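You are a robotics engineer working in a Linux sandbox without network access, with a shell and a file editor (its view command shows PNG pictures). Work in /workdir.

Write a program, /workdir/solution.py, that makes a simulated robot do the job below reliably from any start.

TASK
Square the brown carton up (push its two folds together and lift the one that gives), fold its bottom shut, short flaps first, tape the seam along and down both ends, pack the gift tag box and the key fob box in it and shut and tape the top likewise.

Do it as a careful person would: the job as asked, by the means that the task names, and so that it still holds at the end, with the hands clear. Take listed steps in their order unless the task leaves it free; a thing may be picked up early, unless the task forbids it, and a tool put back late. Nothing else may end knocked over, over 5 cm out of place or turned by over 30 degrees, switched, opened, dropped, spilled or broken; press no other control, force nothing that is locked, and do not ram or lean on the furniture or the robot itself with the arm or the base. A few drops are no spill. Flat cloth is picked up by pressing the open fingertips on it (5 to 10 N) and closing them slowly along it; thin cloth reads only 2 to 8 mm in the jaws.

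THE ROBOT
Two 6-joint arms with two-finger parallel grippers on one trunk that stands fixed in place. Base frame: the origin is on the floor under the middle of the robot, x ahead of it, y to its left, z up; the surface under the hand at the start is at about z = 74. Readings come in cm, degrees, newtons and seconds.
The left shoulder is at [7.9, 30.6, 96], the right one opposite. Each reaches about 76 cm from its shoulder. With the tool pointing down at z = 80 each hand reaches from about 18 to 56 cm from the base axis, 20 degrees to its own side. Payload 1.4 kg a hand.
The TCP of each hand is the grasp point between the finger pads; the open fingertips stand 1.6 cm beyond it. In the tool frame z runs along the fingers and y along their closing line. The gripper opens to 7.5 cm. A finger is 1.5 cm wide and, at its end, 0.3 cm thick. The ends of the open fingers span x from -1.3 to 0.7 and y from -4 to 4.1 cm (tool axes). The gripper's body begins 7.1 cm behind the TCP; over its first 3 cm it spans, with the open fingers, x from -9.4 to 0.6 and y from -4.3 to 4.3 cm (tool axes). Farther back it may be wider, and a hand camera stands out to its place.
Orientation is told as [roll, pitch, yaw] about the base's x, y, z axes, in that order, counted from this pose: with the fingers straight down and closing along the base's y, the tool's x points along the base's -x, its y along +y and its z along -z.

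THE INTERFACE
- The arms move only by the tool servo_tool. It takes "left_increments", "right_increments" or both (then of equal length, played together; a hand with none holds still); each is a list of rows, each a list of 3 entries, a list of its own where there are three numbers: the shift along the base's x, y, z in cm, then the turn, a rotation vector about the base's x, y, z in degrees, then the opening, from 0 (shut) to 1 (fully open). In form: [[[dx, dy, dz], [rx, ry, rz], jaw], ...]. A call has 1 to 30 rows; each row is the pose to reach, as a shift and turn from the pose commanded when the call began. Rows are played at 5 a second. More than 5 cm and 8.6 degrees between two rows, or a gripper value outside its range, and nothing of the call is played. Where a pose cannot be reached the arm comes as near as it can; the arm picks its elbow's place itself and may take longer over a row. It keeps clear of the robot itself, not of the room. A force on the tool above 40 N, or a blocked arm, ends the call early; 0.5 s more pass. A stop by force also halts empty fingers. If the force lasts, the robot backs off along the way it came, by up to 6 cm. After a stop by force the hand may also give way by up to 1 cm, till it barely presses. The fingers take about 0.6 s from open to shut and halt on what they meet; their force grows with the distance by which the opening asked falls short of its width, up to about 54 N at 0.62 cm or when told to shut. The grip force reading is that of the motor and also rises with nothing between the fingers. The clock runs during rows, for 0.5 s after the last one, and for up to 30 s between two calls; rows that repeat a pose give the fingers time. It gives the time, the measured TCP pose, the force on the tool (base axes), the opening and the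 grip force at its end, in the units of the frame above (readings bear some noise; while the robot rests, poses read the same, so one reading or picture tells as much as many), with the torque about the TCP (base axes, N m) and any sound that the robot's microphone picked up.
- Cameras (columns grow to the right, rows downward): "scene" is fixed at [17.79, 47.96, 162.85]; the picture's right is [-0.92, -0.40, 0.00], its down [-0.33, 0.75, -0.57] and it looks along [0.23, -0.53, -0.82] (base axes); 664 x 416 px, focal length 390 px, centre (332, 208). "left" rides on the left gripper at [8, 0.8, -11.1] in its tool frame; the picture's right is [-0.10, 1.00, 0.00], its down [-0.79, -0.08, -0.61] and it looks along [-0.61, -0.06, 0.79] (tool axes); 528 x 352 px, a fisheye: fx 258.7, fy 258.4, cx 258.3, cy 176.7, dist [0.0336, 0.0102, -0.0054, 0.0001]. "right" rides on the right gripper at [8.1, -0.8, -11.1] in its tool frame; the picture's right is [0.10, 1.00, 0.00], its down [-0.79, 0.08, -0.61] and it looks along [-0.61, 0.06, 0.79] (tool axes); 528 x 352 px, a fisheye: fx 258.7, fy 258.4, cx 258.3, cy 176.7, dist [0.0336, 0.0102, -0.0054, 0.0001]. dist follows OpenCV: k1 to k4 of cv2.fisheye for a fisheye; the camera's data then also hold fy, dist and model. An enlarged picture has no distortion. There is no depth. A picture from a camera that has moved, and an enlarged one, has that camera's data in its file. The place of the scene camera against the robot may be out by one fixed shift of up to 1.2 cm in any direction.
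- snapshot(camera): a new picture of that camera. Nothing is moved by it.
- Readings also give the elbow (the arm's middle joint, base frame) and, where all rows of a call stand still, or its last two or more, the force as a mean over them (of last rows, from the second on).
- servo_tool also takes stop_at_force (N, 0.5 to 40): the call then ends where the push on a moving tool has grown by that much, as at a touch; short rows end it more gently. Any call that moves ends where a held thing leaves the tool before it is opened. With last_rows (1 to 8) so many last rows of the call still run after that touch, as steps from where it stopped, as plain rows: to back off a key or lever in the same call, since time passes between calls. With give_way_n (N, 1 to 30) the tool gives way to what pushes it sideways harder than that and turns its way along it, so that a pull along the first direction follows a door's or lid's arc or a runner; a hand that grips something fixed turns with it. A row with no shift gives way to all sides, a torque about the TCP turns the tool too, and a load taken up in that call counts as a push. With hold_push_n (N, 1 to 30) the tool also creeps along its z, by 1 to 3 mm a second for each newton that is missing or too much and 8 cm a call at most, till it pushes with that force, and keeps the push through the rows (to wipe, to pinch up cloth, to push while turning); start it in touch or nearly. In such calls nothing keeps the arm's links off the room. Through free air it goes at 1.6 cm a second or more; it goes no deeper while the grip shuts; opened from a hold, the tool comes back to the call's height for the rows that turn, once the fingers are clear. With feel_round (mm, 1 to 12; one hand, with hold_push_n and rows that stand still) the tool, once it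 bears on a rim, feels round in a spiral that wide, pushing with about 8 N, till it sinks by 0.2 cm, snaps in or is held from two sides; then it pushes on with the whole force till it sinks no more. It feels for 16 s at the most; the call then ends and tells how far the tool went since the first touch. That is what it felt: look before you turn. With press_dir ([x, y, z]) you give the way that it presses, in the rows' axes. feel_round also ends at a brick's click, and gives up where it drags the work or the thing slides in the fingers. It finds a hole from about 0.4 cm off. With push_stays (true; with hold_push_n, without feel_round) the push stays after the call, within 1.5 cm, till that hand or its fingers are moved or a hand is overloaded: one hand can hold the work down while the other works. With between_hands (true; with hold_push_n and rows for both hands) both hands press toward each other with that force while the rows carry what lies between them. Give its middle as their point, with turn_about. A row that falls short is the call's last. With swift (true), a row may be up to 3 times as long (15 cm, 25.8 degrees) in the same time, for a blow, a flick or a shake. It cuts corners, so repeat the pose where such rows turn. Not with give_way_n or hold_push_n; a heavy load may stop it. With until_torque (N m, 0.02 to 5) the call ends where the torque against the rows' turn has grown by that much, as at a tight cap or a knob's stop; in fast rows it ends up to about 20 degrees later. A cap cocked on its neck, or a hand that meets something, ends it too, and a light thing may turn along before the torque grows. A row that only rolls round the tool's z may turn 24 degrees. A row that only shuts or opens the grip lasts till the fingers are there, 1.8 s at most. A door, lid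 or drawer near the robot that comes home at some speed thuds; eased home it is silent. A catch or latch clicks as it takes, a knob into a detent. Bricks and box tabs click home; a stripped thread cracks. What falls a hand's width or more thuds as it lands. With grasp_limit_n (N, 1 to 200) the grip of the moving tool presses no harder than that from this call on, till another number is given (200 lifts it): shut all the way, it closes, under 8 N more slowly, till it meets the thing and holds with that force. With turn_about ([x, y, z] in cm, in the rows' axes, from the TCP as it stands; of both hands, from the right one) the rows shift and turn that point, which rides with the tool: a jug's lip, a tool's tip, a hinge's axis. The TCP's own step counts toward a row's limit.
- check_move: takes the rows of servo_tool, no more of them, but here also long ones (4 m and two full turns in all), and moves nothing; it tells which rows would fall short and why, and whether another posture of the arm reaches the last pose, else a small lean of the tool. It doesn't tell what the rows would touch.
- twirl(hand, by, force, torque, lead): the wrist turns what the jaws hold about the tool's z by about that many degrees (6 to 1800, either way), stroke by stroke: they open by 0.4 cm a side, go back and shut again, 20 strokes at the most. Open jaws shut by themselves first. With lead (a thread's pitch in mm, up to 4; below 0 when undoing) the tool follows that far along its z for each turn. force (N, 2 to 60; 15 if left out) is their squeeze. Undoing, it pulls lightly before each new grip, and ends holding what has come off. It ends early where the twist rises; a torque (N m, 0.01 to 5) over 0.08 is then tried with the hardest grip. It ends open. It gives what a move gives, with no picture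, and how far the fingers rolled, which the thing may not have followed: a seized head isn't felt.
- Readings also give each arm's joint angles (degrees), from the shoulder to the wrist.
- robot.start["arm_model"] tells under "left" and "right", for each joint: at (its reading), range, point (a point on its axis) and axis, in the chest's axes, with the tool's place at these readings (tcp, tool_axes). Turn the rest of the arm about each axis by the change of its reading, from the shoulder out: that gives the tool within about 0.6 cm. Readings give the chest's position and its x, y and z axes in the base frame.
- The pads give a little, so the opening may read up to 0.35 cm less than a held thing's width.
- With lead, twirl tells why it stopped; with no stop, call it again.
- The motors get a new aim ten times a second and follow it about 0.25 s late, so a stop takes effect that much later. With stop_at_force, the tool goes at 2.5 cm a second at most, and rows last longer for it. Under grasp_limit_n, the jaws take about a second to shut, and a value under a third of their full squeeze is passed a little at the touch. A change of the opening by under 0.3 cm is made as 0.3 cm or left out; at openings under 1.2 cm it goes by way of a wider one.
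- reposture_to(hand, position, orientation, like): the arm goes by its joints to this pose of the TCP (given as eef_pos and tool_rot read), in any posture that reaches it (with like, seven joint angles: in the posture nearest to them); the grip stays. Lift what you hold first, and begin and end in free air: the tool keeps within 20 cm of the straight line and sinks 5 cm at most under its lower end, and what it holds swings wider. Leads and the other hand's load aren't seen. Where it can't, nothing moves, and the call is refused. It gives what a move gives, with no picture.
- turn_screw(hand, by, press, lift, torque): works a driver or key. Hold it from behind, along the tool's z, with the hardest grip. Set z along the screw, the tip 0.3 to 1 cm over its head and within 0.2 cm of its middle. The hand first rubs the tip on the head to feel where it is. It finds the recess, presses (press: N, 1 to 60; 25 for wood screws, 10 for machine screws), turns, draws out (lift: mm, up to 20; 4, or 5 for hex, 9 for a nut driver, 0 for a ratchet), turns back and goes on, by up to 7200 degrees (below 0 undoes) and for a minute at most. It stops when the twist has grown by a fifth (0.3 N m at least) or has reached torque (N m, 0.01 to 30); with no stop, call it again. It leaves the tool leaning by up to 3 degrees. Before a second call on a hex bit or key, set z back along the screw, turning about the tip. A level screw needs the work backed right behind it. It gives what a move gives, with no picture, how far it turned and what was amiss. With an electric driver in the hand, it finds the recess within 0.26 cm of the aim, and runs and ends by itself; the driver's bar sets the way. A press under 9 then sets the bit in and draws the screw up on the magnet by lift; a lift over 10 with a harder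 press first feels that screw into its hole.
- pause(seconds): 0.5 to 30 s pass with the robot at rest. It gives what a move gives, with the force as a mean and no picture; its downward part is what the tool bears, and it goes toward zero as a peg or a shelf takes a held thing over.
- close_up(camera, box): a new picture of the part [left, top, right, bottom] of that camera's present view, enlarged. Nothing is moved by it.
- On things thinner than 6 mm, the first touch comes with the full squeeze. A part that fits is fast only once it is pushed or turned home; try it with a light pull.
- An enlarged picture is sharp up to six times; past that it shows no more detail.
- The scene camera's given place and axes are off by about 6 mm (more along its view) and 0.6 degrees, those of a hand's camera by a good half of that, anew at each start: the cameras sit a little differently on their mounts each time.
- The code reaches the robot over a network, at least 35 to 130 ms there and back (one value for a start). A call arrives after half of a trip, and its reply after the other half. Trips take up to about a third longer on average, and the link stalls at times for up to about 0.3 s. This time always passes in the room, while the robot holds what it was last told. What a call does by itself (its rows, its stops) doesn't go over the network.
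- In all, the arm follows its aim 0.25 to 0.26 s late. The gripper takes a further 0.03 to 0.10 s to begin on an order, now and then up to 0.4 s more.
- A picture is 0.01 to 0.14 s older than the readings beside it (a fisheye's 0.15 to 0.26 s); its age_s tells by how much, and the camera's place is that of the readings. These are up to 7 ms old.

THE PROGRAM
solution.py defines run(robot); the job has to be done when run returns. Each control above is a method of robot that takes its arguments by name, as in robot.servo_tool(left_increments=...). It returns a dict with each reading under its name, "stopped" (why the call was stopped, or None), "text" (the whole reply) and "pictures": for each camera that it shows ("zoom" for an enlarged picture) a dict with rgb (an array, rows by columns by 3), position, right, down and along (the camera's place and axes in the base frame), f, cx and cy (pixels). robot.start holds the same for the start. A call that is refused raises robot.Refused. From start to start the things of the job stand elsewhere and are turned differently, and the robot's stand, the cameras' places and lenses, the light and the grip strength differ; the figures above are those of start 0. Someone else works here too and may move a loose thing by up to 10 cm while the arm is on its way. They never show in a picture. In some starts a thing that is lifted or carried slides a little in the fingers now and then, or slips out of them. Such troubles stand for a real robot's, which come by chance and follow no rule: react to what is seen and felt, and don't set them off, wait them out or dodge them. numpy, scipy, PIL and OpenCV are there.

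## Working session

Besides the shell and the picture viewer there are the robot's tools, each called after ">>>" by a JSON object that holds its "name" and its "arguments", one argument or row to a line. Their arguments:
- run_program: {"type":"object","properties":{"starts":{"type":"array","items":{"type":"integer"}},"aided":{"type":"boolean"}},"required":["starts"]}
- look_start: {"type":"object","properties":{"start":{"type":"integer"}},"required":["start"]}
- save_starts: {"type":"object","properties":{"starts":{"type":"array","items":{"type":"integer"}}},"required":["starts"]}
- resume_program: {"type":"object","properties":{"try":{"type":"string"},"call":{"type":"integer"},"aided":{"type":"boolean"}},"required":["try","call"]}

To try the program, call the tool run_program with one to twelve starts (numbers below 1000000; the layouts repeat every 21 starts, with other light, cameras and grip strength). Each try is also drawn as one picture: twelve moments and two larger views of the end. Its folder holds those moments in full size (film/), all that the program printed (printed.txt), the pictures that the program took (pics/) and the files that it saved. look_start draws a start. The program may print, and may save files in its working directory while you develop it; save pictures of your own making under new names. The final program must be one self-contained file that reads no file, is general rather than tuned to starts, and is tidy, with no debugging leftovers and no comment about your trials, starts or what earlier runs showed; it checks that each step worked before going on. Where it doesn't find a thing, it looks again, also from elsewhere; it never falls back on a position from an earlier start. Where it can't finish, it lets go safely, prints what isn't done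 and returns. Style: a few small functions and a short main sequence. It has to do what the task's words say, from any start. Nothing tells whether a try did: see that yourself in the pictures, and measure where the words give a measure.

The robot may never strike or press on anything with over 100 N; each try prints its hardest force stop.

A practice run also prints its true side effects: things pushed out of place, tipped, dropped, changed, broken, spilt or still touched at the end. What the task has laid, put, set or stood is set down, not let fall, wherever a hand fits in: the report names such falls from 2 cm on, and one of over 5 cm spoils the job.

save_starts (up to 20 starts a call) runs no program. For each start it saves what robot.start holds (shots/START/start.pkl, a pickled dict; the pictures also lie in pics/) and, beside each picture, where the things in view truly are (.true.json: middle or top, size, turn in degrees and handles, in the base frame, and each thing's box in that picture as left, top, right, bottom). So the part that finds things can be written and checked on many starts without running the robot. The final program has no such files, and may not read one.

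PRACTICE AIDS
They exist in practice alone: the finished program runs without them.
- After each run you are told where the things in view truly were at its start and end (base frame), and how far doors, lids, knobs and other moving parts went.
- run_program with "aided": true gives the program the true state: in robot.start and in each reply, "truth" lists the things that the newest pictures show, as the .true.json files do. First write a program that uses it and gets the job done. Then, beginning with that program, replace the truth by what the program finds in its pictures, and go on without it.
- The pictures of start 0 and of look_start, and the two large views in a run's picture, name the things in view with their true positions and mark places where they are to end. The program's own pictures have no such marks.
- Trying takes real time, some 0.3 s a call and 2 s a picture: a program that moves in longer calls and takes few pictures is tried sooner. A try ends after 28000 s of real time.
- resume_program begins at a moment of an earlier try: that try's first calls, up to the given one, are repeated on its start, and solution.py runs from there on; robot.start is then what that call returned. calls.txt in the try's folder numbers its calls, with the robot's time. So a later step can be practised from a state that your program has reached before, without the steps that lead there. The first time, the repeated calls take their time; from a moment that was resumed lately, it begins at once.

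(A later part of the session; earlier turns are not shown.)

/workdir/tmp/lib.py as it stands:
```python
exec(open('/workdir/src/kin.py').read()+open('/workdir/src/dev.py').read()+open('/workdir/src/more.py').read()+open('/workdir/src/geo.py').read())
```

View /workdir/tmp/m.png

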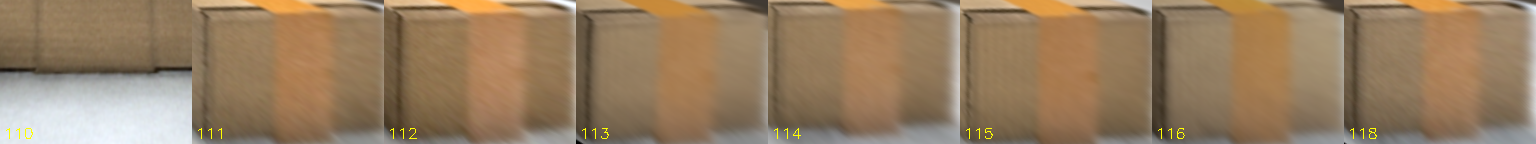

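```bash
cd /workdir && cat prog/e_carton.py
```

```text
# ---------------------------------------------------------------- squaring the carton and turning it over

SQUARING, MIDDLE, CREASING = vec(39, -7.5, -90), vec(42.5, -1, 90), vec(51.5, -19.5, 97.5)
TAPING, STAGING, GUN_REST = vec(45.2, -2.2, 163), vec(43, 21, 0), vec(47, -46, -102)
TUBES = [Form("lying", 72), Form("lying", 40)]


def lay_out(rig, distance, angle):
    """Lays the flat carton in the middle, as nearly as that."""
    carton = rig.carton
    for _ in tries("lay the carton in the middle", lambda: near(carton.pose, SQUARING, distance, angle), 5):
        with careful(rig):
            if length(carton.pose[:2] - SQUARING[:2]) > 5:
                rig.left.travel(rig.left.home)
                slide(rig, carton, vec(*SQUARING[:2], carton.pose[2]), {rig.right: 0})
            else:
                slide(rig, carton, SQUARING, {rig.left: -13, rig.right: 13})
        find(carton, rig.arms)


def leaning(arm, C, tip, lean=35, push=NONE):
    """Shut fingers that lean outward, with their flat side toward a fold."""
    return fingertip(tip, rot(C.V, -arm.side * lean) @ aim(C.azimuth + 90, 0), 0, push)


def meet_folds(rig, C, height):
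    """Sets the left tip on the table at the left fold, and the right one that much higher at the right fold."""
    def beside(arm, gap, z, push=0):
        return leaning(arm, C, C(-arm.side * (HALF_LENGTH + HALF_WIDTH + gap), 0, level[arm] + z), push=-Z * push)
    level = dict.fromkeys(rig.arms, 0.0)
    rig.travel({arm: beside(arm, 1.7, 9) for arm in rig.arms})
    confirm(rig.carton, rig.arms)
    rig.both(beside, (1.7, 1.5), step=2)
    rig.both(beside, (1.7, 0), (1.7, 0, 5), step=.5)
    wanted = {rig.left: rig.left.tip()[2] + .1, rig.right: rig.right.tip()[2] + height}
    level = {arm: z - TABLE for arm, z in wanted.items()}
    rig.both(beside, (1.7, .4), (1.7, 0), step=.5)
    for gap in np.linspace(1.5, -.6, 12):
        rig.both(beside, (gap, 0))
        level = {arm: level[arm] + .7 * (z - arm.tip()[2]) for arm, z in wanted.items()}


def push_folds(rig, height):
    """Pushes the folds together, lifts the right one and leads it past the upright, as the card springs back."""
    def arc(arm, angle, force, left_lean=35, right_lean=35, radius=15):
        tip = hinge + (C.U * cos(angle) + Z * sin(angle)) * radius
        push = unit(tip - foot) * force
        return leaning(arm, C, *((foot, left_lean, push - 2 * Z) if arm is rig.left else (tip, right_lean, -push)))
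    C = Frame(rig.carton.pose)
    meet_folds(rig, C, height)
    foot, hinge, pace = rig.left.tip(), rig.right.tip() - C.U * 15, {"step": .7, "turn": 4}
    rig.both(arc, (0, 6), (5, 15), **pace)
    rig.both(arc, (5, 22), **pace)
    rig.both(arc, (8, 18), (12, 8, 35, 31), (18, 6, 35, 27), (30, 5, 35, 20), **pace)
    if abs(length(rig.right.tip() - rig.left.tip() + foot - hinge) - 15) > .6:
        rig.both(arc, (15, 4), (0, 2), **pace)
        raise Failed("the fold doesn't give")
    rig.both(arc, (45, 4, 35, 15), (60, 3, 35, 10), (75, 3, 40, 10), (90, 3, 45, 10),
             *((angle, 0, 58, angle / 3 - 20, 14.3) for angle in (90, 100, 110, 120, 130, 138)), **pace)
    rig.call("pause", seconds=12)
    rig.both(arc, *((angle, 0, 58, max(10, angle / 3 - 20), 14.3) for angle in range(130, 50, -10)), step=1.2)
    rig.move({rig.left: [leaning(rig.left, C, foot - C.U * 3 + Z * z, 58) for z in (1, 6)],
              rig.right: [arc(rig.right, angle, 0, 58, 10, 16.5) for angle in (55, 50)]}, step=1.5)
    rig.carton.pose, rig.carton.form = vec(*C(-5.7, 0, 0)[:2], C.azimuth), TUBES[0]


def square_up(rig):
    """Opens the flat carton into a tube; each attempt meets the right fold at another height."""
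    carton = rig.carton
    for attempt in tries("square the carton up", lambda: carton.form.shear > 45):
        check(carton.form == FLAT, "the carton is only half open")
        lay_out(rig, 1.5, 3.5)
        with careful(rig):
            push_folds(rig, (.75, .8, .68, .78)[attempt])
        find(carton, rig.arms, [*TUBES, FLAT])


Quarter = namedtuple("Quarter", "across beyond half below ahead way jaw stagger start end")
# The line between the hands: its angle to the carton and how far beyond the middle it lies, so that gravity helps;
# half the carton's width along it; how far below and ahead of it the edge is that must clear the table; the way
# round; the opening; how much higher the left hand is, which shears an open tube till all fingertips bear on it;
# and where the line is before and after.
QUARTERS = {
    "lying": Quarter(0, 0, HALF_LENGTH, HALF_WIDTH + CARD, HALF_HEIGHT + FLAP, 1, .85, 1.4, vec(40, -2.5, 90), MIDDLE),
    "standing": Quarter(90, 3.8, HALF_WIDTH, 12, HALF_LENGTH + 4.15, -1, .2, 0, vec(49, -2, 90), vec(44, -2, 90)),
    "on end": Quarter(90, 3.8, HALF_WIDTH, HALF_LENGTH + CARD, HALF_HEIGHT + 4.1, -1, .2, 0, vec(47.2, -2, 90),
                      vec(44.5, -2, 90))}


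def shifted(pose, u, v):
    return vec(*Frame(pose)(u, v, 0)[:2], pose[2])


def squeeze_line(carton, quarter):
    return shifted((*carton.pose[:2], wrap(carton.pose[2] + quarter.across, 90, 180)), 0, -quarter.beyond)


def clamping(arm, quarter, F, turned, pitch, tilt, gap, force):
    """The two fingertips of a hand on a wall of the carton, when it has turned that far, or a gap off it."""
    tip = F(arm.side * (quarter.half + CARD + gap), 0, 0) + rot(F.U, turned) @ Z * quarter.stagger * (arm.side > 0)
    R = rot(F.U, pitch) @ aim(F.azimuth + 90 + 90 * arm.side, tilt)
    return Goal(tip - R @ vec(-.6, 0, 1.6), R, quarter.jaw, [(tip, F.U * arm.side * force)])


def centre(rig, quarter):
    """Takes the carton between both hands, as level as they can be, and slides it straight in front of the robot."""
    def way(arm, tilt, pitch):
        squeezed = [(pose, 0, 6.5) for pose in between(start, end)]
        return [clamping(arm, quarter, Frame(pose, quarter.below + .5), 0, pitch, tilt, gap, force)
                for pose, gap, force in [(start, 4, 0), (start, 1, 0), *squeezed, (end, 0, 0), (end, 4, 0)]]

    def best_way(arm):
        options = (way(arm, *hold) for hold in product((77, 68, 55, 40), pitches))
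        return max(options, key=lambda goals: min(2, arm.slack(goals), 2 * arm.room(goals, quarter.jaw, carton).min()))
    carton, start, end = rig.carton, squeeze_line(rig.carton, quarter), quarter.start
    pitches = (-45, -30) if quarter.stagger else (10, -13, -35)
    ways = {arm: best_way(arm) for arm in rig.arms}
    rig.travel({arm: way[0] for arm, way in ways.items()})
    confirm(carton, rig.arms)
    rig.move(ways, step=.8)
    carton.pose = vec(*shifted(end, 0, quarter.beyond)[:2], carton.pose[2] + end[2] - start[2])


def tumbling(arm, quarter):
    """The way of one hand as the two squeeze the carton and give it a quarter turn about the line between them."""
    def clamp(twist, share, lift, gap, force):
        height = quarter.below * cos(90 * share) + quarter.ahead * sin(90 * share) + lift
        F, pitch = Frame(start + (end - start) * share, height), twist + quarter.way * (share - .5) * (86 - 5 * gap)
        return clamping(arm, quarter, F, quarter.way * 90 * share, pitch, 76.5 - 3 * gap, gap, force)
    start, end = squeeze_line(arm.rig.carton, quarter), quarter.end
    stages = [(0, 0, 4, 0), (0, 0, 1.5, 0), (0, 0, 0, 7.5), *((share, 1.3, 0, 6) for share in np.linspace(0, 1, 7)),
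              (1, -.1, 0, 6), (1, 0, 0, 0), (1, 0, 1, 0), (1, 0, 4, 0)]
    return max(([clamp(twist, *stage) for stage in stages] for twist in range(-39, 4, 3)), key=arm.slack)


def tumble(rig, ways):
    rig.travel({arm: way[0] for arm, way in ways.items()})
    confirm(rig.carton, rig.arms)
    for first, last, step in ((1, 3, .7), (3, 10, .8), (10, 13, .5), (13, 14, 1.5)):
        rig.move({arm: way[first:last] for arm, way in ways.items()}, step=step, turn=4)


def turn_to(rig, form, azimuth):
    """Gives the carton the quarter turn that leads to a form."""
    carton, before = rig.carton, rig.carton.form
    quarter = QUARTERS[before.stance]
    for _ in tries("turn the carton", lambda: carton.form.stance == form.stance, 6):
        with careful(rig):
            ways = {arm: tumbling(arm, quarter) for arm in rig.arms}
            within_reach = all(arm.slack(way) > 1 for arm, way in ways.items())
            if within_reach and near(squeeze_line(carton, quarter), quarter.start, 3, 8):
                tumble(rig, ways)
                carton.pose, carton.form = vec(*quarter.end[:2], azimuth), form
            else:
                centre(rig, quarter)
        find(carton, rig.arms, [before, form])


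# ---------------------------------------------------------------- folding the flaps

Pinch = namedtuple("Pinch", "side tilt deep")
FAR_END, NEAR_END = Pinch(-1, 74, 2.2), Pinch(1, 77, 1.9)


def seam(carton, pose=None):
    """The frame of the seam: U runs along it, at the height of the long flaps' hinges."""
    return Frame(carton.pose if pose is None else pose, carton.form.solids[0].centre[2] + HALF_HEIGHT)


def fold_of(carton, pinch):
    return carton.form.near if pinch.side > 0 else carton.form.far


def pinching(C, pinch, fold, out=0.0, lift=0.0, jaw=None):
    """The left hand on a long flap, reaching in from its end, or that far out beyond its edge."""
    Q = rot(C.U, pinch.side * fold)
    R = Q @ aim(C.azimuth + 180, pinch.tilt)
    on_flap = vec(HALF_LENGTH - .3 - pinch.deep, pinch.side * CARD / 2, 5 + out)
    return Goal(C(0, pinch.side * HALF_WIDTH, lift) + Q @ C.axes @ on_flap - R @ Z * 1.6, R, jaw)


def take_flap(rig, pinch, loose=True):
    """Pinches a long flap; the carton is loose unless the right hand rests in it."""
    left, carton, fold = rig.left, rig.carton, fold_of(rig.carton, pinch)
    left.travel(pinching(seam(carton), pinch, fold, out=5, jaw=.5))
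    if loose:
        confirm(carton, rig.arms)
    left.move(*(pinching(seam(carton), pinch, fold, out) for out in (4.5, 0)))
    left.grip(0)
    check(.12 < left.gap() < .6, "the flap isn't in the fingers")


def leave_flap(rig, pinch):
    rig.left.grip(.45)
    rig.left.move(pinching(seam(rig.carton), pinch, fold_of(rig.carton, pinch), out=4.5), step=1.5)


def dragging(carton, pinch, goal):
    stages = [(pose, .4) for pose in between(carton.pose, goal)] + [(goal, 0)]
    return [pinching(seam(carton, pose), pinch, fold_of(carton, pinch), lift=lift) for pose, lift in stages]


def drag_by_flap(rig, pinch, goal):
    rig.left.move(*dragging(rig.carton, pinch, goal), step=1.2, turn=5)
    rig.carton.pose = goal.copy()


def place_carton(rig, goal, distance=1.5, angle=4):
    """Slides the open carton to a pose by one of its long flaps."""
    def ease(pinch):
        goals = [pinching(seam(carton), pinch, fold_of(carton, pinch), out=5), *dragging(carton, pinch, goal)]
        return min(rig.left.slack(goals) / 8, rig.left.room(goals, 0, carton).min() / 2, 1)
    carton = rig.carton
    for _ in tries("put the carton in its place", lambda: near(carton.pose, goal, distance, angle)):
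        with careful(rig):
            rig.right.travel(rig.right.home)
            middles = [Pinch(side, tilt, 8) for tilt in (45, 55) for side in (-1, 1)]
            pinch = max([*(middles if carton.form.far < 12 else ()), NEAR_END, FAR_END], key=ease)
            take_flap(rig, pinch)
            drag_by_flap(rig, pinch, goal)
            leave_flap(rig, pinch)
        find(carton, rig.arms)


def on_short_flap(arm, C, fold, radius, tilt, load=1.0, v=0.0):
    """A fingertip on the short flap of the arm's side, pushing as hard as the crease resists."""
    force = load * ((.14 * fold + 2.7) / radius + (fold > 85)) * (fold > 0)
    out, face = Z * cos(fold) - C.U * arm.side * sin(fold), Z * sin(fold) + C.U * arm.side * cos(fold)
    tip = C(arm.side * HALF_LENGTH, v, -CARD) + out * radius + face * CARD
    return fingertip(tip, aim(C.azimuth - 90 - arm.side * (93 - tilt / 4), tilt), 0, -face * force)


def shows_gap(view, carton):
    """Whether the dark gap between the short flaps is in sight; a flap that stands up would hide it."""
    C = seam(carton)
    lines = np.array([np.linspace(C(u, -4, -CARD), C(u, 4, -CARD), 9) for u in (1.2, 7)])
    gap, flap = np.median(sample(view.rgb.min(2), view.project(lines)), axis=1)
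    return gap < .6 * flap


def fold_short_flaps(rig, packed):
    """Bends the short flaps far in, so that they stay flat; over the boxes the right one is only held down."""
    def stages(arm, *steps):
        return [on_short_flap(arm, C, *step, v=2.5 * packed) for step in steps]
    carton, C, held = rig.carton, seam(rig.carton), (95, 5, 32)
    rig.travel({arm: stages(arm, (-35, 9, 55))[0] for arm in rig.arms})
    confirm(carton, rig.arms)
    flat = [(-20, 6.5, 55), (0, 6, 55), (20, 6, 55), (40, 6, 50), (60, 5.5, 45), (90, 5.5, 36)]
    beyond = [(110, 5.5, 30), (135, 5.5, 22), (150, 6, 15), (167, 6.3, 12)]
    back = [(150, 6, 15, .8), (135, 5.5, 22, .6), (110, 5.5, 30, .3), (95, 5, 36, .3)]
    rig.move({rig.left: stages(rig.left, *flat, *beyond),
              rig.right: stages(rig.right, *flat, *([held] * 4 if packed else beyond))})
    rig.call("pause", seconds=1)
    rig.move({rig.left: stages(rig.left, *back), rig.right: stages(rig.right, *([held] * 4 if packed else back))})
    rig.left.move(*stages(rig.left, (85, 5.5, 36, 0), (40, 7, 38, 0), (-10, 11, 45, 0)), step=1.5)
    check(any(shows_gap(view, carton) for view in islice(survey(rig.left, carton), 2)), "a short flap has sprung up")
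    carton.form = carton.form._replace(short=98)


def crease(rig, pinch, folds):
    """Rolls the pinched flap about its hinge."""
    rig.left.move(*(pinching(seam(rig.carton), pinch, fold) for fold in folds))
    rig.carton.form = rig.carton.form._replace(**{"near" if pinch.side > 0 else "far": folds[-1]})


def set_crease(rig, pinch):
    """Bends the pinched flap flat, so that it stays leaning in, and tells whether it went all the way."""
    crease(rig, pinch, (45, 60, 72, 85))
    flat = length(rig.left.pose()[0] - pinching(seam(rig.carton), pinch, 85).p) < 2.5
    rig.call("pause", seconds=5)
    crease(rig, pinch, (70, 55, 43))
    return flat


def fold_far_flap(rig, packed):
    """Folds the short flaps in and creases the far flap, which then keeps them down."""
    carton, creased = rig.carton, False
    for _ in tries("fold the short flaps and the far one", lambda: creased and carton.form.far > 25):
        place_carton(rig, MIDDLE, 2, 4)
        with careful(rig):
            caught = carton.form.far > 25
            if not caught:
                fold_short_flaps(rig, packed)
            take_flap(rig, FAR_END, loose=caught)
            crease(rig, FAR_END, (15, 32))
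            back_off(rig.right, 9)
            rig.right.travel(rig.right.home)
            drag_by_flap(rig, FAR_END, CREASING)
            creased = set_crease(rig, FAR_END)
            leave_flap(rig, FAR_END)
        find(carton, rig.arms, [carton.form._replace(far=fold) for fold in (40, 5)])


def fold_near_flap(rig):
    """Creases the near flap, holding it so near its end that the fingers pass the far one."""
    carton, creased = rig.carton, False
    for attempt in tries("crease the near flap", lambda: creased and carton.form.near > 25):
        pinch = NEAR_END._replace(deep=NEAR_END.deep + (0, -.5, .5, -.8)[attempt])
        with careful(rig):
            rig.right.travel(rig.right.home)
            take_flap(rig, pinch)
            drag_by_flap(rig, pinch, CREASING)
            crease(rig, pinch, (15, 30))
            creased = set_crease(rig, pinch)
            if creased:
                drag_by_flap(rig, pinch, TAPING)
            leave_flap(rig, pinch)
        find(carton, rig.arms, [carton.form._replace(near=fold) for fold in (40, 5)])


# ---------------------------------------------------------------- taping and packing

WALL, TOP = HALF_LENGTH + 1.45, 1.5  # where the roller's axis is as it runs on an end wall and on the top


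def rolling(gun, grasp, C, u, z, slope, push=NONE):
    """The right hand with the gun's roller at a place of the seam, and its handle at a slope toward U."""
    frame = Frame(NONE)
    frame.axes = np.column_stack([-C.U * cos(slope) - Z * sin(slope), Z * cos(slope) - C.U * sin(slope), C.V])
    frame.origin = C(u, 0, z) - frame.axes @ ROLLER
    return holding(gun, grasp, frame, (C(u, 0, z), -push))


def taping_grasp(rig):
    """The grasp on the gun's handle that leaves the arm most play at both ends of the carton."""
    def play(grasp):
        ends = (-WALL - 2.5, -4.6, 87), (-WALL, TOP, 87), (WALL, -5.8, 44, -C.U * 6), (WALL + 2.5, -5.5, 44)
        return rig.right.slack([rolling(rig.gun, grasp, C, *end) for end in ends])
    C = seam(rig.carton)
    return max(((vec(3, 0, 2.4), aim(0, tilt, 180)) for tilt in range(0, 19, 3)), key=play)


def astride(C, u, z, gap, push=NONE):
    """The left hand with one fingertip on each long flap."""
    return fingertip(C(u, 0, z), aim(C.azimuth + 180, np.interp(z, (1, 9), (24, 36))), gap / OPENING, push)


def backing(C, z, press=0):
    """A left fingertip on the far part of the top, beside the seam."""
    return fingertip(C(-2.5, -4.8, z), aim(-60, 32), 0, -Z * press)


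def shut_flaps(rig):
    """Presses both long flaps down with the left hand, which stays on them."""
    carton, C = rig.carton, seam(rig.carton)
    rig.right.travel(rig.right.home)
    rig.left.travel(astride(C, 3.5, 10, 7.5))
    confirm(carton, rig.arms)
    stages = (5, 7.5, 0), (3, 7.5, 5), (2, 6.5, 10), (1, 5, 15), (.4, 3, 20)
    rig.left.move(*(astride(seam(carton), 3, z, gap, -Z * force) for z, gap, force in stages), step=.7)
    check(abs(C.of(rig.left.tip())[2]) < 1.2, "the long flaps don't go down")
    find(carton, [rig.right], [carton.form._replace(far=90, near=90)], spans=(4, 4, 14))


def fetch_gun(rig):
    """Brings the gun to the carton's far end, and tells how well it still looks as it did when it was gripped."""
    right, gun, grasp = rig.right, rig.gun, taping_grasp(rig)
    take(right, gun, grasp)
    before = right.look().evidence[gun.colour] > 0
    right.move(holding(gun, grasp, Frame(gun.pose, 5)))
    right.travel(rolling(gun, grasp, seam(rig.carton), -WALL - 2.5, -4.4, 87))
    after = (right.look().evidence[gun.colour] > 0) & (cv2.dilate(np.uint8(before), np.ones((31, 31))) > 0)
    return (before & after).sum() / max((before | after).sum(), 1)


def roll(rig, *stages, step=.5):
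    """Leads the gun's roller through stages and tells what was heard: tape rips off the roll and snaps when cut."""
    rig.heard = []
    rig.right.move(*(rolling(rig.gun, rig.right.grasp, seam(rig.carton), *stage) for stage in stages), step=step)
    return rig.heard


def roller(rig):
    return seam(rig.carton).of(held_frame(rig.right)(*ROLLER))


def run_tape(rig):
    """Rolls the tape up the far end, along the seam and down the near end, while the left hand holds the carton."""
    C, left = seam(rig.carton), rig.left
    inward, down, outward = C.U * 6, -Z * 6.5, -C.U * 7
    farther = roll(rig, (-WALL - .4, -4.4, 87), (-WALL, -4.4, 87, inward), (-WALL, -4.2, 87, inward))
    wall = np.clip(roller(rig)[0], -WALL - .5, -WALL + 1.2)
    farther += roll(rig, (wall, -1.2, 87, inward), (wall, -.7, 87, inward / 3), (wall, .5, 87, inward / 4))
    check("rip" in farther, "the tape doesn't take")
    top = roll(rig, (wall, 1.5, 87), (wall + .8, 2, 87), (wall + 2.1, 1.8, 87), (wall + 2.2, TOP, 87, down))
    check(roller(rig)[2] > .1, "the roller hasn't come over the far edge")
    top += roll(rig, (-7.5, TOP, 87, down))
    left.move(astride(C, 3.5, -.2, 3, -Z * 8), astride(C, 3.5, -.2, 3), astride(C, 4.5, 1.5, 3), astride(C, 14, 4, 3))
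    left.travel(fingertip(C(12, -22, 10), aim(-60, 35)))
    top += roll(rig, (-3, TOP, 76, down), (4, TOP, 50, down), (10.2, TOP, 44, down))
    left.travel(backing(C, 3))
    left.move(*(backing(C, .3, press) for press in (0, 20)), step=.8)
    top += roll(rig, (10.3, TOP, 44), (11.8, 1.7, 44), (WALL + .6, .8, 44), (WALL + .8, -.4, 44), (WALL + .5, -1.9, 44))
    nearer = roll(rig, (WALL, -1.9, 44, outward)) + roll(rig, (WALL, -4.6, 44, outward))
    whole = "snap" not in farther + top + nearer
    nearer += roll(rig, (WALL, -4.6 - np.clip(roller(rig)[2] + 4.6, 0, 1.6), 44, outward))
    roll(rig, (WALL, -4.8, 44), (WALL + 2.5, -5, 44), step=.8)
    left.move(*(backing(C, z) for z in (.3, 3)))
    left.travel(left.home)
    roll(rig, (WALL + 5, -4, 60), (WALL + 8, -1, 75), (WALL + 8, 4, 75), step=1.2)
    return whole and all(part.count("rip") >= least for part, least in ((farther, 2), (top, 9), (nearer, 2)))


def shows_tape(view, carton):
    """Whether the seam is more strongly coloured than the card on both sides of it."""
    C, saturation = seam(carton), cv2.cvtColor(view.rgb, cv2.COLOR_RGB2HSV)[..., 1]
    lines = np.array([np.linspace(C(-9, v, CARD), C(9, v, CARD), 10) for v in (0, -5, 5)])
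    middle, *sides = np.median(sample(saturation, view.project(lines)), axis=1)
    return middle > 1.35 * max(sides)


def turn_over(rig):
    """Lets the overturned gun hang from a light grip while the hand swings over its handle to its other side."""
    def hanging(tilt):
        frame = Frame((40, -38, .7 * tilt - 170), 27)
        frame.axes = frame.axes @ rot(X, 8) @ rot(Y, 90)
        return holding(gun, (place, aim(0, tilt)), frame)
    right, gun, place = rig.right, rig.gun, vec(-1, 0, 2.2)
    take(right, gun, (place, aim(0, 45)))
    right.move(holding(gun, right.grasp, Frame(gun.pose, 5)))
    right.travel(hanging(45))
    right.grip(0, 7)
    right.move(*(hanging(tilt) for tilt in range(45, 156, 10)))
    right.grip(0)
    gun.form, right.grasp = UPRIGHT, (vec(-1.5, 0, 2.9), aim(0, 35, 180))
    lay_back(right)


def park_gun(rig):
    """Lays the gun in its resting place, the right way up, wherever it has come down."""
    def is_ready():
        find(gun, arms, [UPRIGHT, OVERTURNED], spans=(25, 25, 180))
        return near(gun.pose, GUN_REST, 4, 10, gun.period) and gun.form is UPRIGHT
    gun, arms, stopover = rig.gun, [rig.right], vec(43, -45, 0)
    for _ in tries("lay the tape gun ready", is_ready, 7):
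        with careful(rig):
            if near(gun.pose, GUN_REST, 4, 10, gun.period):
                turn_over(rig)
            elif plan_shift(rig, gun, arms, [GUN_REST, stopover]):
                relocate(rig, gun, arms, [GUN_REST], [stopover], tolerance=4)
            else:
                slide(rig, gun, shifted((52, -43, gun.pose[2]), -13, 0), {rig.right: 13}, 5.7, 42, 11)


def tape_shut(rig):
    """Shuts the long flaps and tapes them."""
    carton, heard, seen = rig.carton, False, False
    shut, ajar = carton.form._replace(far=90, near=90), carton.form
    for attempt in tries("tape the seam", lambda: heard and seen, 7):
        if min(carton.form.far, carton.form.near) < 75:
            place_carton(rig, TAPING, 2, 6)
        with careful(rig):
            shut_flaps(rig)
            check(fetch_gun(rig) > .85 - .05 * attempt, "the tape gun has slid in the fingers")
            heard = run_tape(rig)
            lay_back(rig.right)
        park_gun(rig)
        seen = any(shows_tape(view, carton) for view in find(carton, rig.arms, [shut, ajar]))
        if seen:
            carton.form = shut


def lower_in(rig, box, grasp, v, way, sweep):
    """Lifts the held box over the flaps and sets it in the carton; the way has (u, height, lean, pitch).
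    It comes down beside that way and sweeps across, which pushes a box that lies there out of its place."""
    def at(u, height, lean, pitch, aside=0):
        frame = Frame((*C(u + aside, v, 0)[:2], C.azimuth - 90), height + aside / 6)
        frame.axes = rot(C.V, lean) @ rot(C.U, -pitch) @ frame.axes
        return frame
    left, C = rig.left, Frame(rig.carton.pose)
    over = [Frame(box.pose, 3), at(20, 12, 0, 6), at(19, 22, 0, 14), at(*way[0], sweep)]
    down, seated = [*(at(*stage, sweep) for stage in way[1:]), at(*way[-1])], grasping(grasp, at(*way[-1]))
    left.move(*(holding(box, grasp, frame) for frame in over), step=2)
    left.move(*(holding(box, grasp, frame) for frame in down), seated, step=.8)
    check(abs(left.gap() - box.width) < .6, f"the {box.name} has slipped")
    check(length(left.pose()[0] - seated.p) < 1.6, f"the {box.name} doesn't go in")
    left.held = None
    rig.things.remove(box)
    left.grip((box.width + .8) / OPENING)
    left.move(*(grasping(grasp, at(*stage)) for stage in way[-2::-1]), step=1.5)


def lies_inside(rig, box):
    """Whether the box's colour shows through the carton's open top."""
    C = seam(rig.carton)
    rig.left.travel(Goal(C(2, 0, FLAP + 7), aim(-45, 25), 1.0))
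    view, rim = rig.left.look(), np.array([C(u, v, FLAP) for u in (-10, 10) for v in (-6.5, 6.5)])
    return (view.evidence[box.colour] * cover([view.project(rim)]) > 0).sum() > 150


def stage(rig, box):
    """Sets the box beside the carton's end. If no hand fits round the box, the carton is drawn away first."""
    find(box, [rig.left])
    try:
        relocate(rig, box, [rig.left], [STAGING], tolerance=3)
    except Failed:
        place_carton(rig, CREASING, 4, 15)
        find(box, [rig.left])
        relocate(rig, box, [rig.left], [STAGING], tolerance=3)
    place_carton(rig, MIDDLE, 2, 5)
    box.pose[2] = wrap(box.pose[2], 0, 180)


def pack(rig, box, off_centre, tilt, v, sweep, way):
    """Puts the box across the carton, holding it off its centre so that the hand fits in as well."""
    grasp = Z * (box.height + .1) - X * off_centre, aim(0, tilt)
    for _ in tries(f"pack the {box.name}", lambda: box not in rig.things):
        stage(rig, box)
        with careful(rig):
            take(rig.left, box, grasp)
            lower_in(rig, box, grasp, v, way, sweep)
        find(rig.carton, rig.arms)
        if box in rig.things and lies_inside(rig, box):
            rig.things.remove(box)
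```

```bash
cd /workdir && cat dev/recs.py && cat tmp/chk2.py && ls -d *133* tries/*133* 2>/dev/null; cat lg.sh; ./lg.sh 133_start110 | head -80
```

```text
exec(open('/workdir/dev/lib.py').read())
_h=open('/workdir/dev/hook.py').read()
exec(_h[:_h.index('def where')])
def load(run):
    st,shots,T,recs=pickle.load(open(f'/workdir/runs/{run}/data.pkl','rb'))
    return st,shots,recs
class Rec:
    def __init__(s,data,i):
        st,shots,recs=data
        s.n,name,s.before,forms,idx,s.a,s.k,s.where=recs[i][:8]
        s.rig,s.views=views_of(st,[shots[j] for j in idx])
        s.thing=next(t for t in s.rig.things if t.name==name); s.thing.pose=s.before.copy()
        s.forms=[Form(*f) for f in forms]
        if s.forms: s.thing.form=s.forms[0]
        D['seen']={}
        for j in idx: D['seen'].update(shots[j][2]['seen'])
        s.true,s.info=true_pose(s.thing)
        s.tc=true_carton() if name=='brown carton' else None
        if s.true is not None: s.true[2]=wrap(s.true[2],s.before[2],180 if name!='tape gun' else 360)
exec(open('/workdir/dev/recs.py').read())
data=load('130_start54')
i=[i for i,r in enumerate(data[2]) if r[7].startswith('find<pack')][0]
r=Rec(data,i); rig=r.rig; rig.things=[rig.carton]; left=rig.left
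O=[]
for u,v,z,az,tilt in product((0,2,4,6),(0,2,4),(5,7,9),(-60,-45,-30,-15),(15,20,25)):
    S=[];Rm=[]
    for pose in ([42.5,-1,90],[45,-4,94]):
        rig.carton.pose=vec(*pose); C=seam(rig.carton); g=Goal(C(u, v, FLAP + z), aim(az, tilt), 1.0); S.append(left.slack([g])); Rm.append(left.room([g],1)[0])
    cam=C.of(g.p+g.R@CAMERA)
    hid=np.maximum(np.abs(cam[:2])-vec(11,7.5),0)/(cam[2]-FLAP)*12
    if min(S)>5 and min(Rm)>2.5: O.append((hid.max(),u,v,z,az,tilt,np.round(S),np.round(Rm,1),cam))
for o in sorted(O,key=lambda o:o[0])[:12]: print(*o)
#!/bin/bash
# lg.sh RUN [from-call] [to-call] [width]
cd /workdir; awk -v a=${2:-0} -v b=${3:-9999} '{n=substr($1,2)+0; if(n>=a&&n<=b) print}' runs/$1/log.txt | sed 's/ tilt0//; s/  */ /g; s/\[ /[/g; s/ \]/]/g; s/ carton \[/ [/' | cut -c1-${4:-190}
[0 0s] ===== finding the things
[34 43s] calib 0.89 L[0.3 1.2 0. 1. 1.2 -0.6 0. -0. -0.5] R[-0.1 0.3 -0.2 0.7 2.1 2.5 -0. 0. -0.3] [53.2 -33.6 -117.2] err [-0.1 -0.3 -0.4] z74.6 th2 
[37 48s] find<find_things #0 44/0.83 d6.3 gun [46.7 -58. -19.9] err [-0.5 -0.3 0.1] z76.9 U
[40 54s] find<find_things #1 95/0.81 d0.1 gun [46.7 -57.9 -19.3] err [-0.5 -0.2 0.7] z76.9 U
[43 58s] find<find_things #2 45/0.98 d3.4 tag [52.1 -2.9 -69.7] err [0.5 -0.3 -0.7] z77.7
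[46 61s] find<find_things #3 38/0.90 d3.0 fob [55. 11.8 -51.] err [0.5 0. 1.] z77.0
[46 61s] ===== making room
[53 74s] confirm<take #4 72/1.00 d0.5 fob [54.6 11.4 -52.2] err [0.1 -0.4 -0.2] z77.0
[61 90s] relocate<set_boxes_aside #5 74/1.00 d0.1 fob [60.5 21.4 -12.4] err [0.2 -0.1 -0.4] z77.0
[68 102s] confirm<take #6 75/1.00 d0.4 tag [51.7 -3.2 -69.4] err [0.1 -0.6 -0.4] z77.7
[76 119s] relocate<set_boxes_aside #7 75/1.00 d0.1 tag [60.9 12.5 -12.2] err [0.3 -0. -0.2] z77.7
[80 127s] confirm<slide #8 138/0.93 d0.3 [53.4 -33.8 -117.3] err [0. -0.5 -0.5] z74.6 th2 
[82 139s] slide r miss[-0. -0.1 -0.3] [40.5 -11.8 -117.] z74.6 th2 
[88 145s] find<lay_out #9 222/0.92 d4.6 [40.7 -11.7 -117.1] err [0.2 0.1 -0.1] z74.6 th2 
[132 213s] calib 0.85 L[0.4 0.7 -0.2 1.6 1.2 -0.4 0. 0.1 -0.4] R[-0. 0.1 0.2 0.5 2.1 2.8 -0. -0.1 -0.1] [40.4 -11.8 -117.4] err [-0.1 -0. -0.4] z74.6 th2 
[135 221s] find<make_room #10 59/0.92 d0.2 gun [46.9 -57.9 -18.8] err [-0.3 -0.2 1.2] z76.9 U
[140 231s] confirm<take #11 86/1.00 d0.2 gun [46.8 -58. -19.5] err [-0.4 -0.3 0.5] z76.9 U
[148 248s] relocate<make_room #12 80/0.98 d0.2 gun [46.9 -46.1 -101.8] err [-0.4 -0.2 0.2] z76.9 U
[148 248s] ===== squaring the carton up
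[154 258s] confirm<slide #13 239/0.94 d0.1 [40.4 -11.9 -117.5] err [-0.1 -0.1 -0.6] z74.6 th2 
[156 268s] slide l miss[-0.1 0. -0.4] r miss[-0.1 -0.1 -0.2] [39.4 -7.5 -86.9] z74.6 th2 
[162 274s] find<lay_out #14 230/0.86 d0.4 [39.4 -7.7 -87.6] err [-0. -0.2 -0.7] z74.6 th2 
[168 281s] confirm<meet_folds #15 193/0.80 d0.5 [39.4 -7.2 -87.6] err [-0. 0.3 -0.7] z74.6 th2 
[184 300s] push_folds l miss[0. -0.3 0.1] r miss[-0.3 0.4 -0.] [39.3 -7.6 -87.5] z75.2 th6 
[185 301s] push_folds l miss[0. -0.5 0.2] r miss[-0.3 0.6 0.3] [39.3 -7.6 -87.4] z75.4 th8 
[186 305s] push_folds l miss[0.1 0. 0.] r miss[0.1 -0.8 -0.5] [39.4 -7.1 -87.1] z78.1 tilt7 th11 
[188 316s] push_folds l miss[0.1 0.4 0.] r miss[-0.1 -1.1 1.3] [38.6 4.2 -88.4] z80.6 tilt3 th135 
[190 333s] push_folds l miss[0.1 0.4 0.] r miss[-0.4 -0.1 0.4] [38.9 -3.9 -88.1] z81.1 th65 
[191 335s] push_folds l miss[0.1 0. -0.2] r miss[-0.1 0. 0.] [38.9 -4. -88.1] z81.1 th64 
[197 343s] find<square_up #16 256/0.81 d2.1 ly65,0,0,0 [38.8 -4. -89.] err [-0.1 -0.1 -0.9] z81.1 th64 
[197 343s] ===== folding the bottom shut
[203 357s] confirm<centre #17 217/0.68 d0.3 ly66,0,0,0 [38.6 -4.3 -88.4] err [-0.2 -0.4 -0.3] z81.1 th64 
[204 364s] centre l miss[-0. -0.1 -0.1] r miss[-0.2 0. -0.1] [41.3 -2. -83.5] z81.8 th81 
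[210 373s] find<turn_to #18 218/0.72 d1.1 ly81,0,0,0 [41.1 -2.3 -84.4] err [-0.2 -0.2 -0.9] z81.8 th81 
[216 383s] confirm<centre #19 226/0.61 d0.1 ly84,0,0,0 [41. -2.4 -83.9] err [-0.3 -0.3 -0.4] z81.8 th81 
[217 390s] centre l miss[-0.1 -0.1 -0.1] r miss[-0.1 -0. -0.2] [41.4 -2.1 -84.] z81.8 th81 
[223 398s] find<turn_to #20 208/0.69 d1.2 ly81,0,0,0 [41.2 -2.3 -82.8] err [-0.2 -0.1 1.2] z81.8 th81 
[229 409s] confirm<centre #21 205/0.55 d0.1 ly83,0,0,0 [41.3 -2.4 -82.4] err [-0.1 -0.2 1.6] z81.8 th81 
[230 416s] centre l miss[-0.1 -0.1 -0.2] r miss[-0.2 -0. -0.2] [41.5 -2.2 -84.] z81.8 th81 
[236 424s] find<turn_to #22 223/0.73 d1.3 ly81,0,0,0 [41.3 -2.3 -84.4] err [-0.2 -0.1 -0.4] z81.8 th81 
[242 435s] confirm<centre #23 228/0.60 d0.3 ly85,0,0,0 [41.3 -2.6 -84.2] err [-0.2 -0.4 -0.2] z81.8 th81 
[243 442s] centre l miss[0. -0. -0.2] r miss[-0.3 0.1 -0.3] [41.3 -2.3 -84.3] z81.8 th84 
[249 450s] find<turn_to #24 213/0.71 d1.1 ly85,0,0,0 [41.1 -2.4 -84.7] err [-0.2 -0.2 -0.4] z81.8 th84 
[255 460s] confirm<centre #25 253/0.66 d0.2 ly89,0,0,0 [41. -2.6 -84.5] err [-0.3 -0.3 -0.2] z81.8 th84 
[256 467s] centre l miss[-0.1 -0.1 -0.3] r miss[-0.1 -0.2 -0.1] [41.2 -2.3 -84.8] z81.8 th85 
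[262 475s] find<turn_to #26 219/0.72 d1.1 ly85,0,0,0 [41.1 -2.5 -85.1] err [-0.1 -0.2 -0.3] z81.8 th85 
[268 486s] confirm<centre #27 243/0.64 d0.1 ly90,0,0,0 [41. -2.6 -84.7] err [-0.2 -0.3 0.2] z81.8 th85 
[269 492s] centre l miss[-0. 0.1 -0.1] r miss[-0. -0.1 -0.1] [41.1 -2.4 -85.2] z81.8 th85 
[275 500s] find<turn_to #28 226/0.73 d1.0 ly85,0,0,0 [41. -2.6 -85.7] err [-0.1 -0.2 -0.5] z81.8 th85 
[275 500s] Trouble: it didn't work to turn the carton
[282 516s] confirm<take #29 83/0.99 d0.0 gun [46.9 -46.2 -101.9] err [-0.4 -0.3 0.1] z76.9 U
[290 534s] relocate<tidy_up #30 83/1.00 d0.2 gun [46.9 -58.1 -19.] err [-0.3 -0.3 -0.] z76.9 U
[296 546s] Not done: folding the bottom shut, taping the bottom, packing the boxes, folding the top shut, taping the top
```

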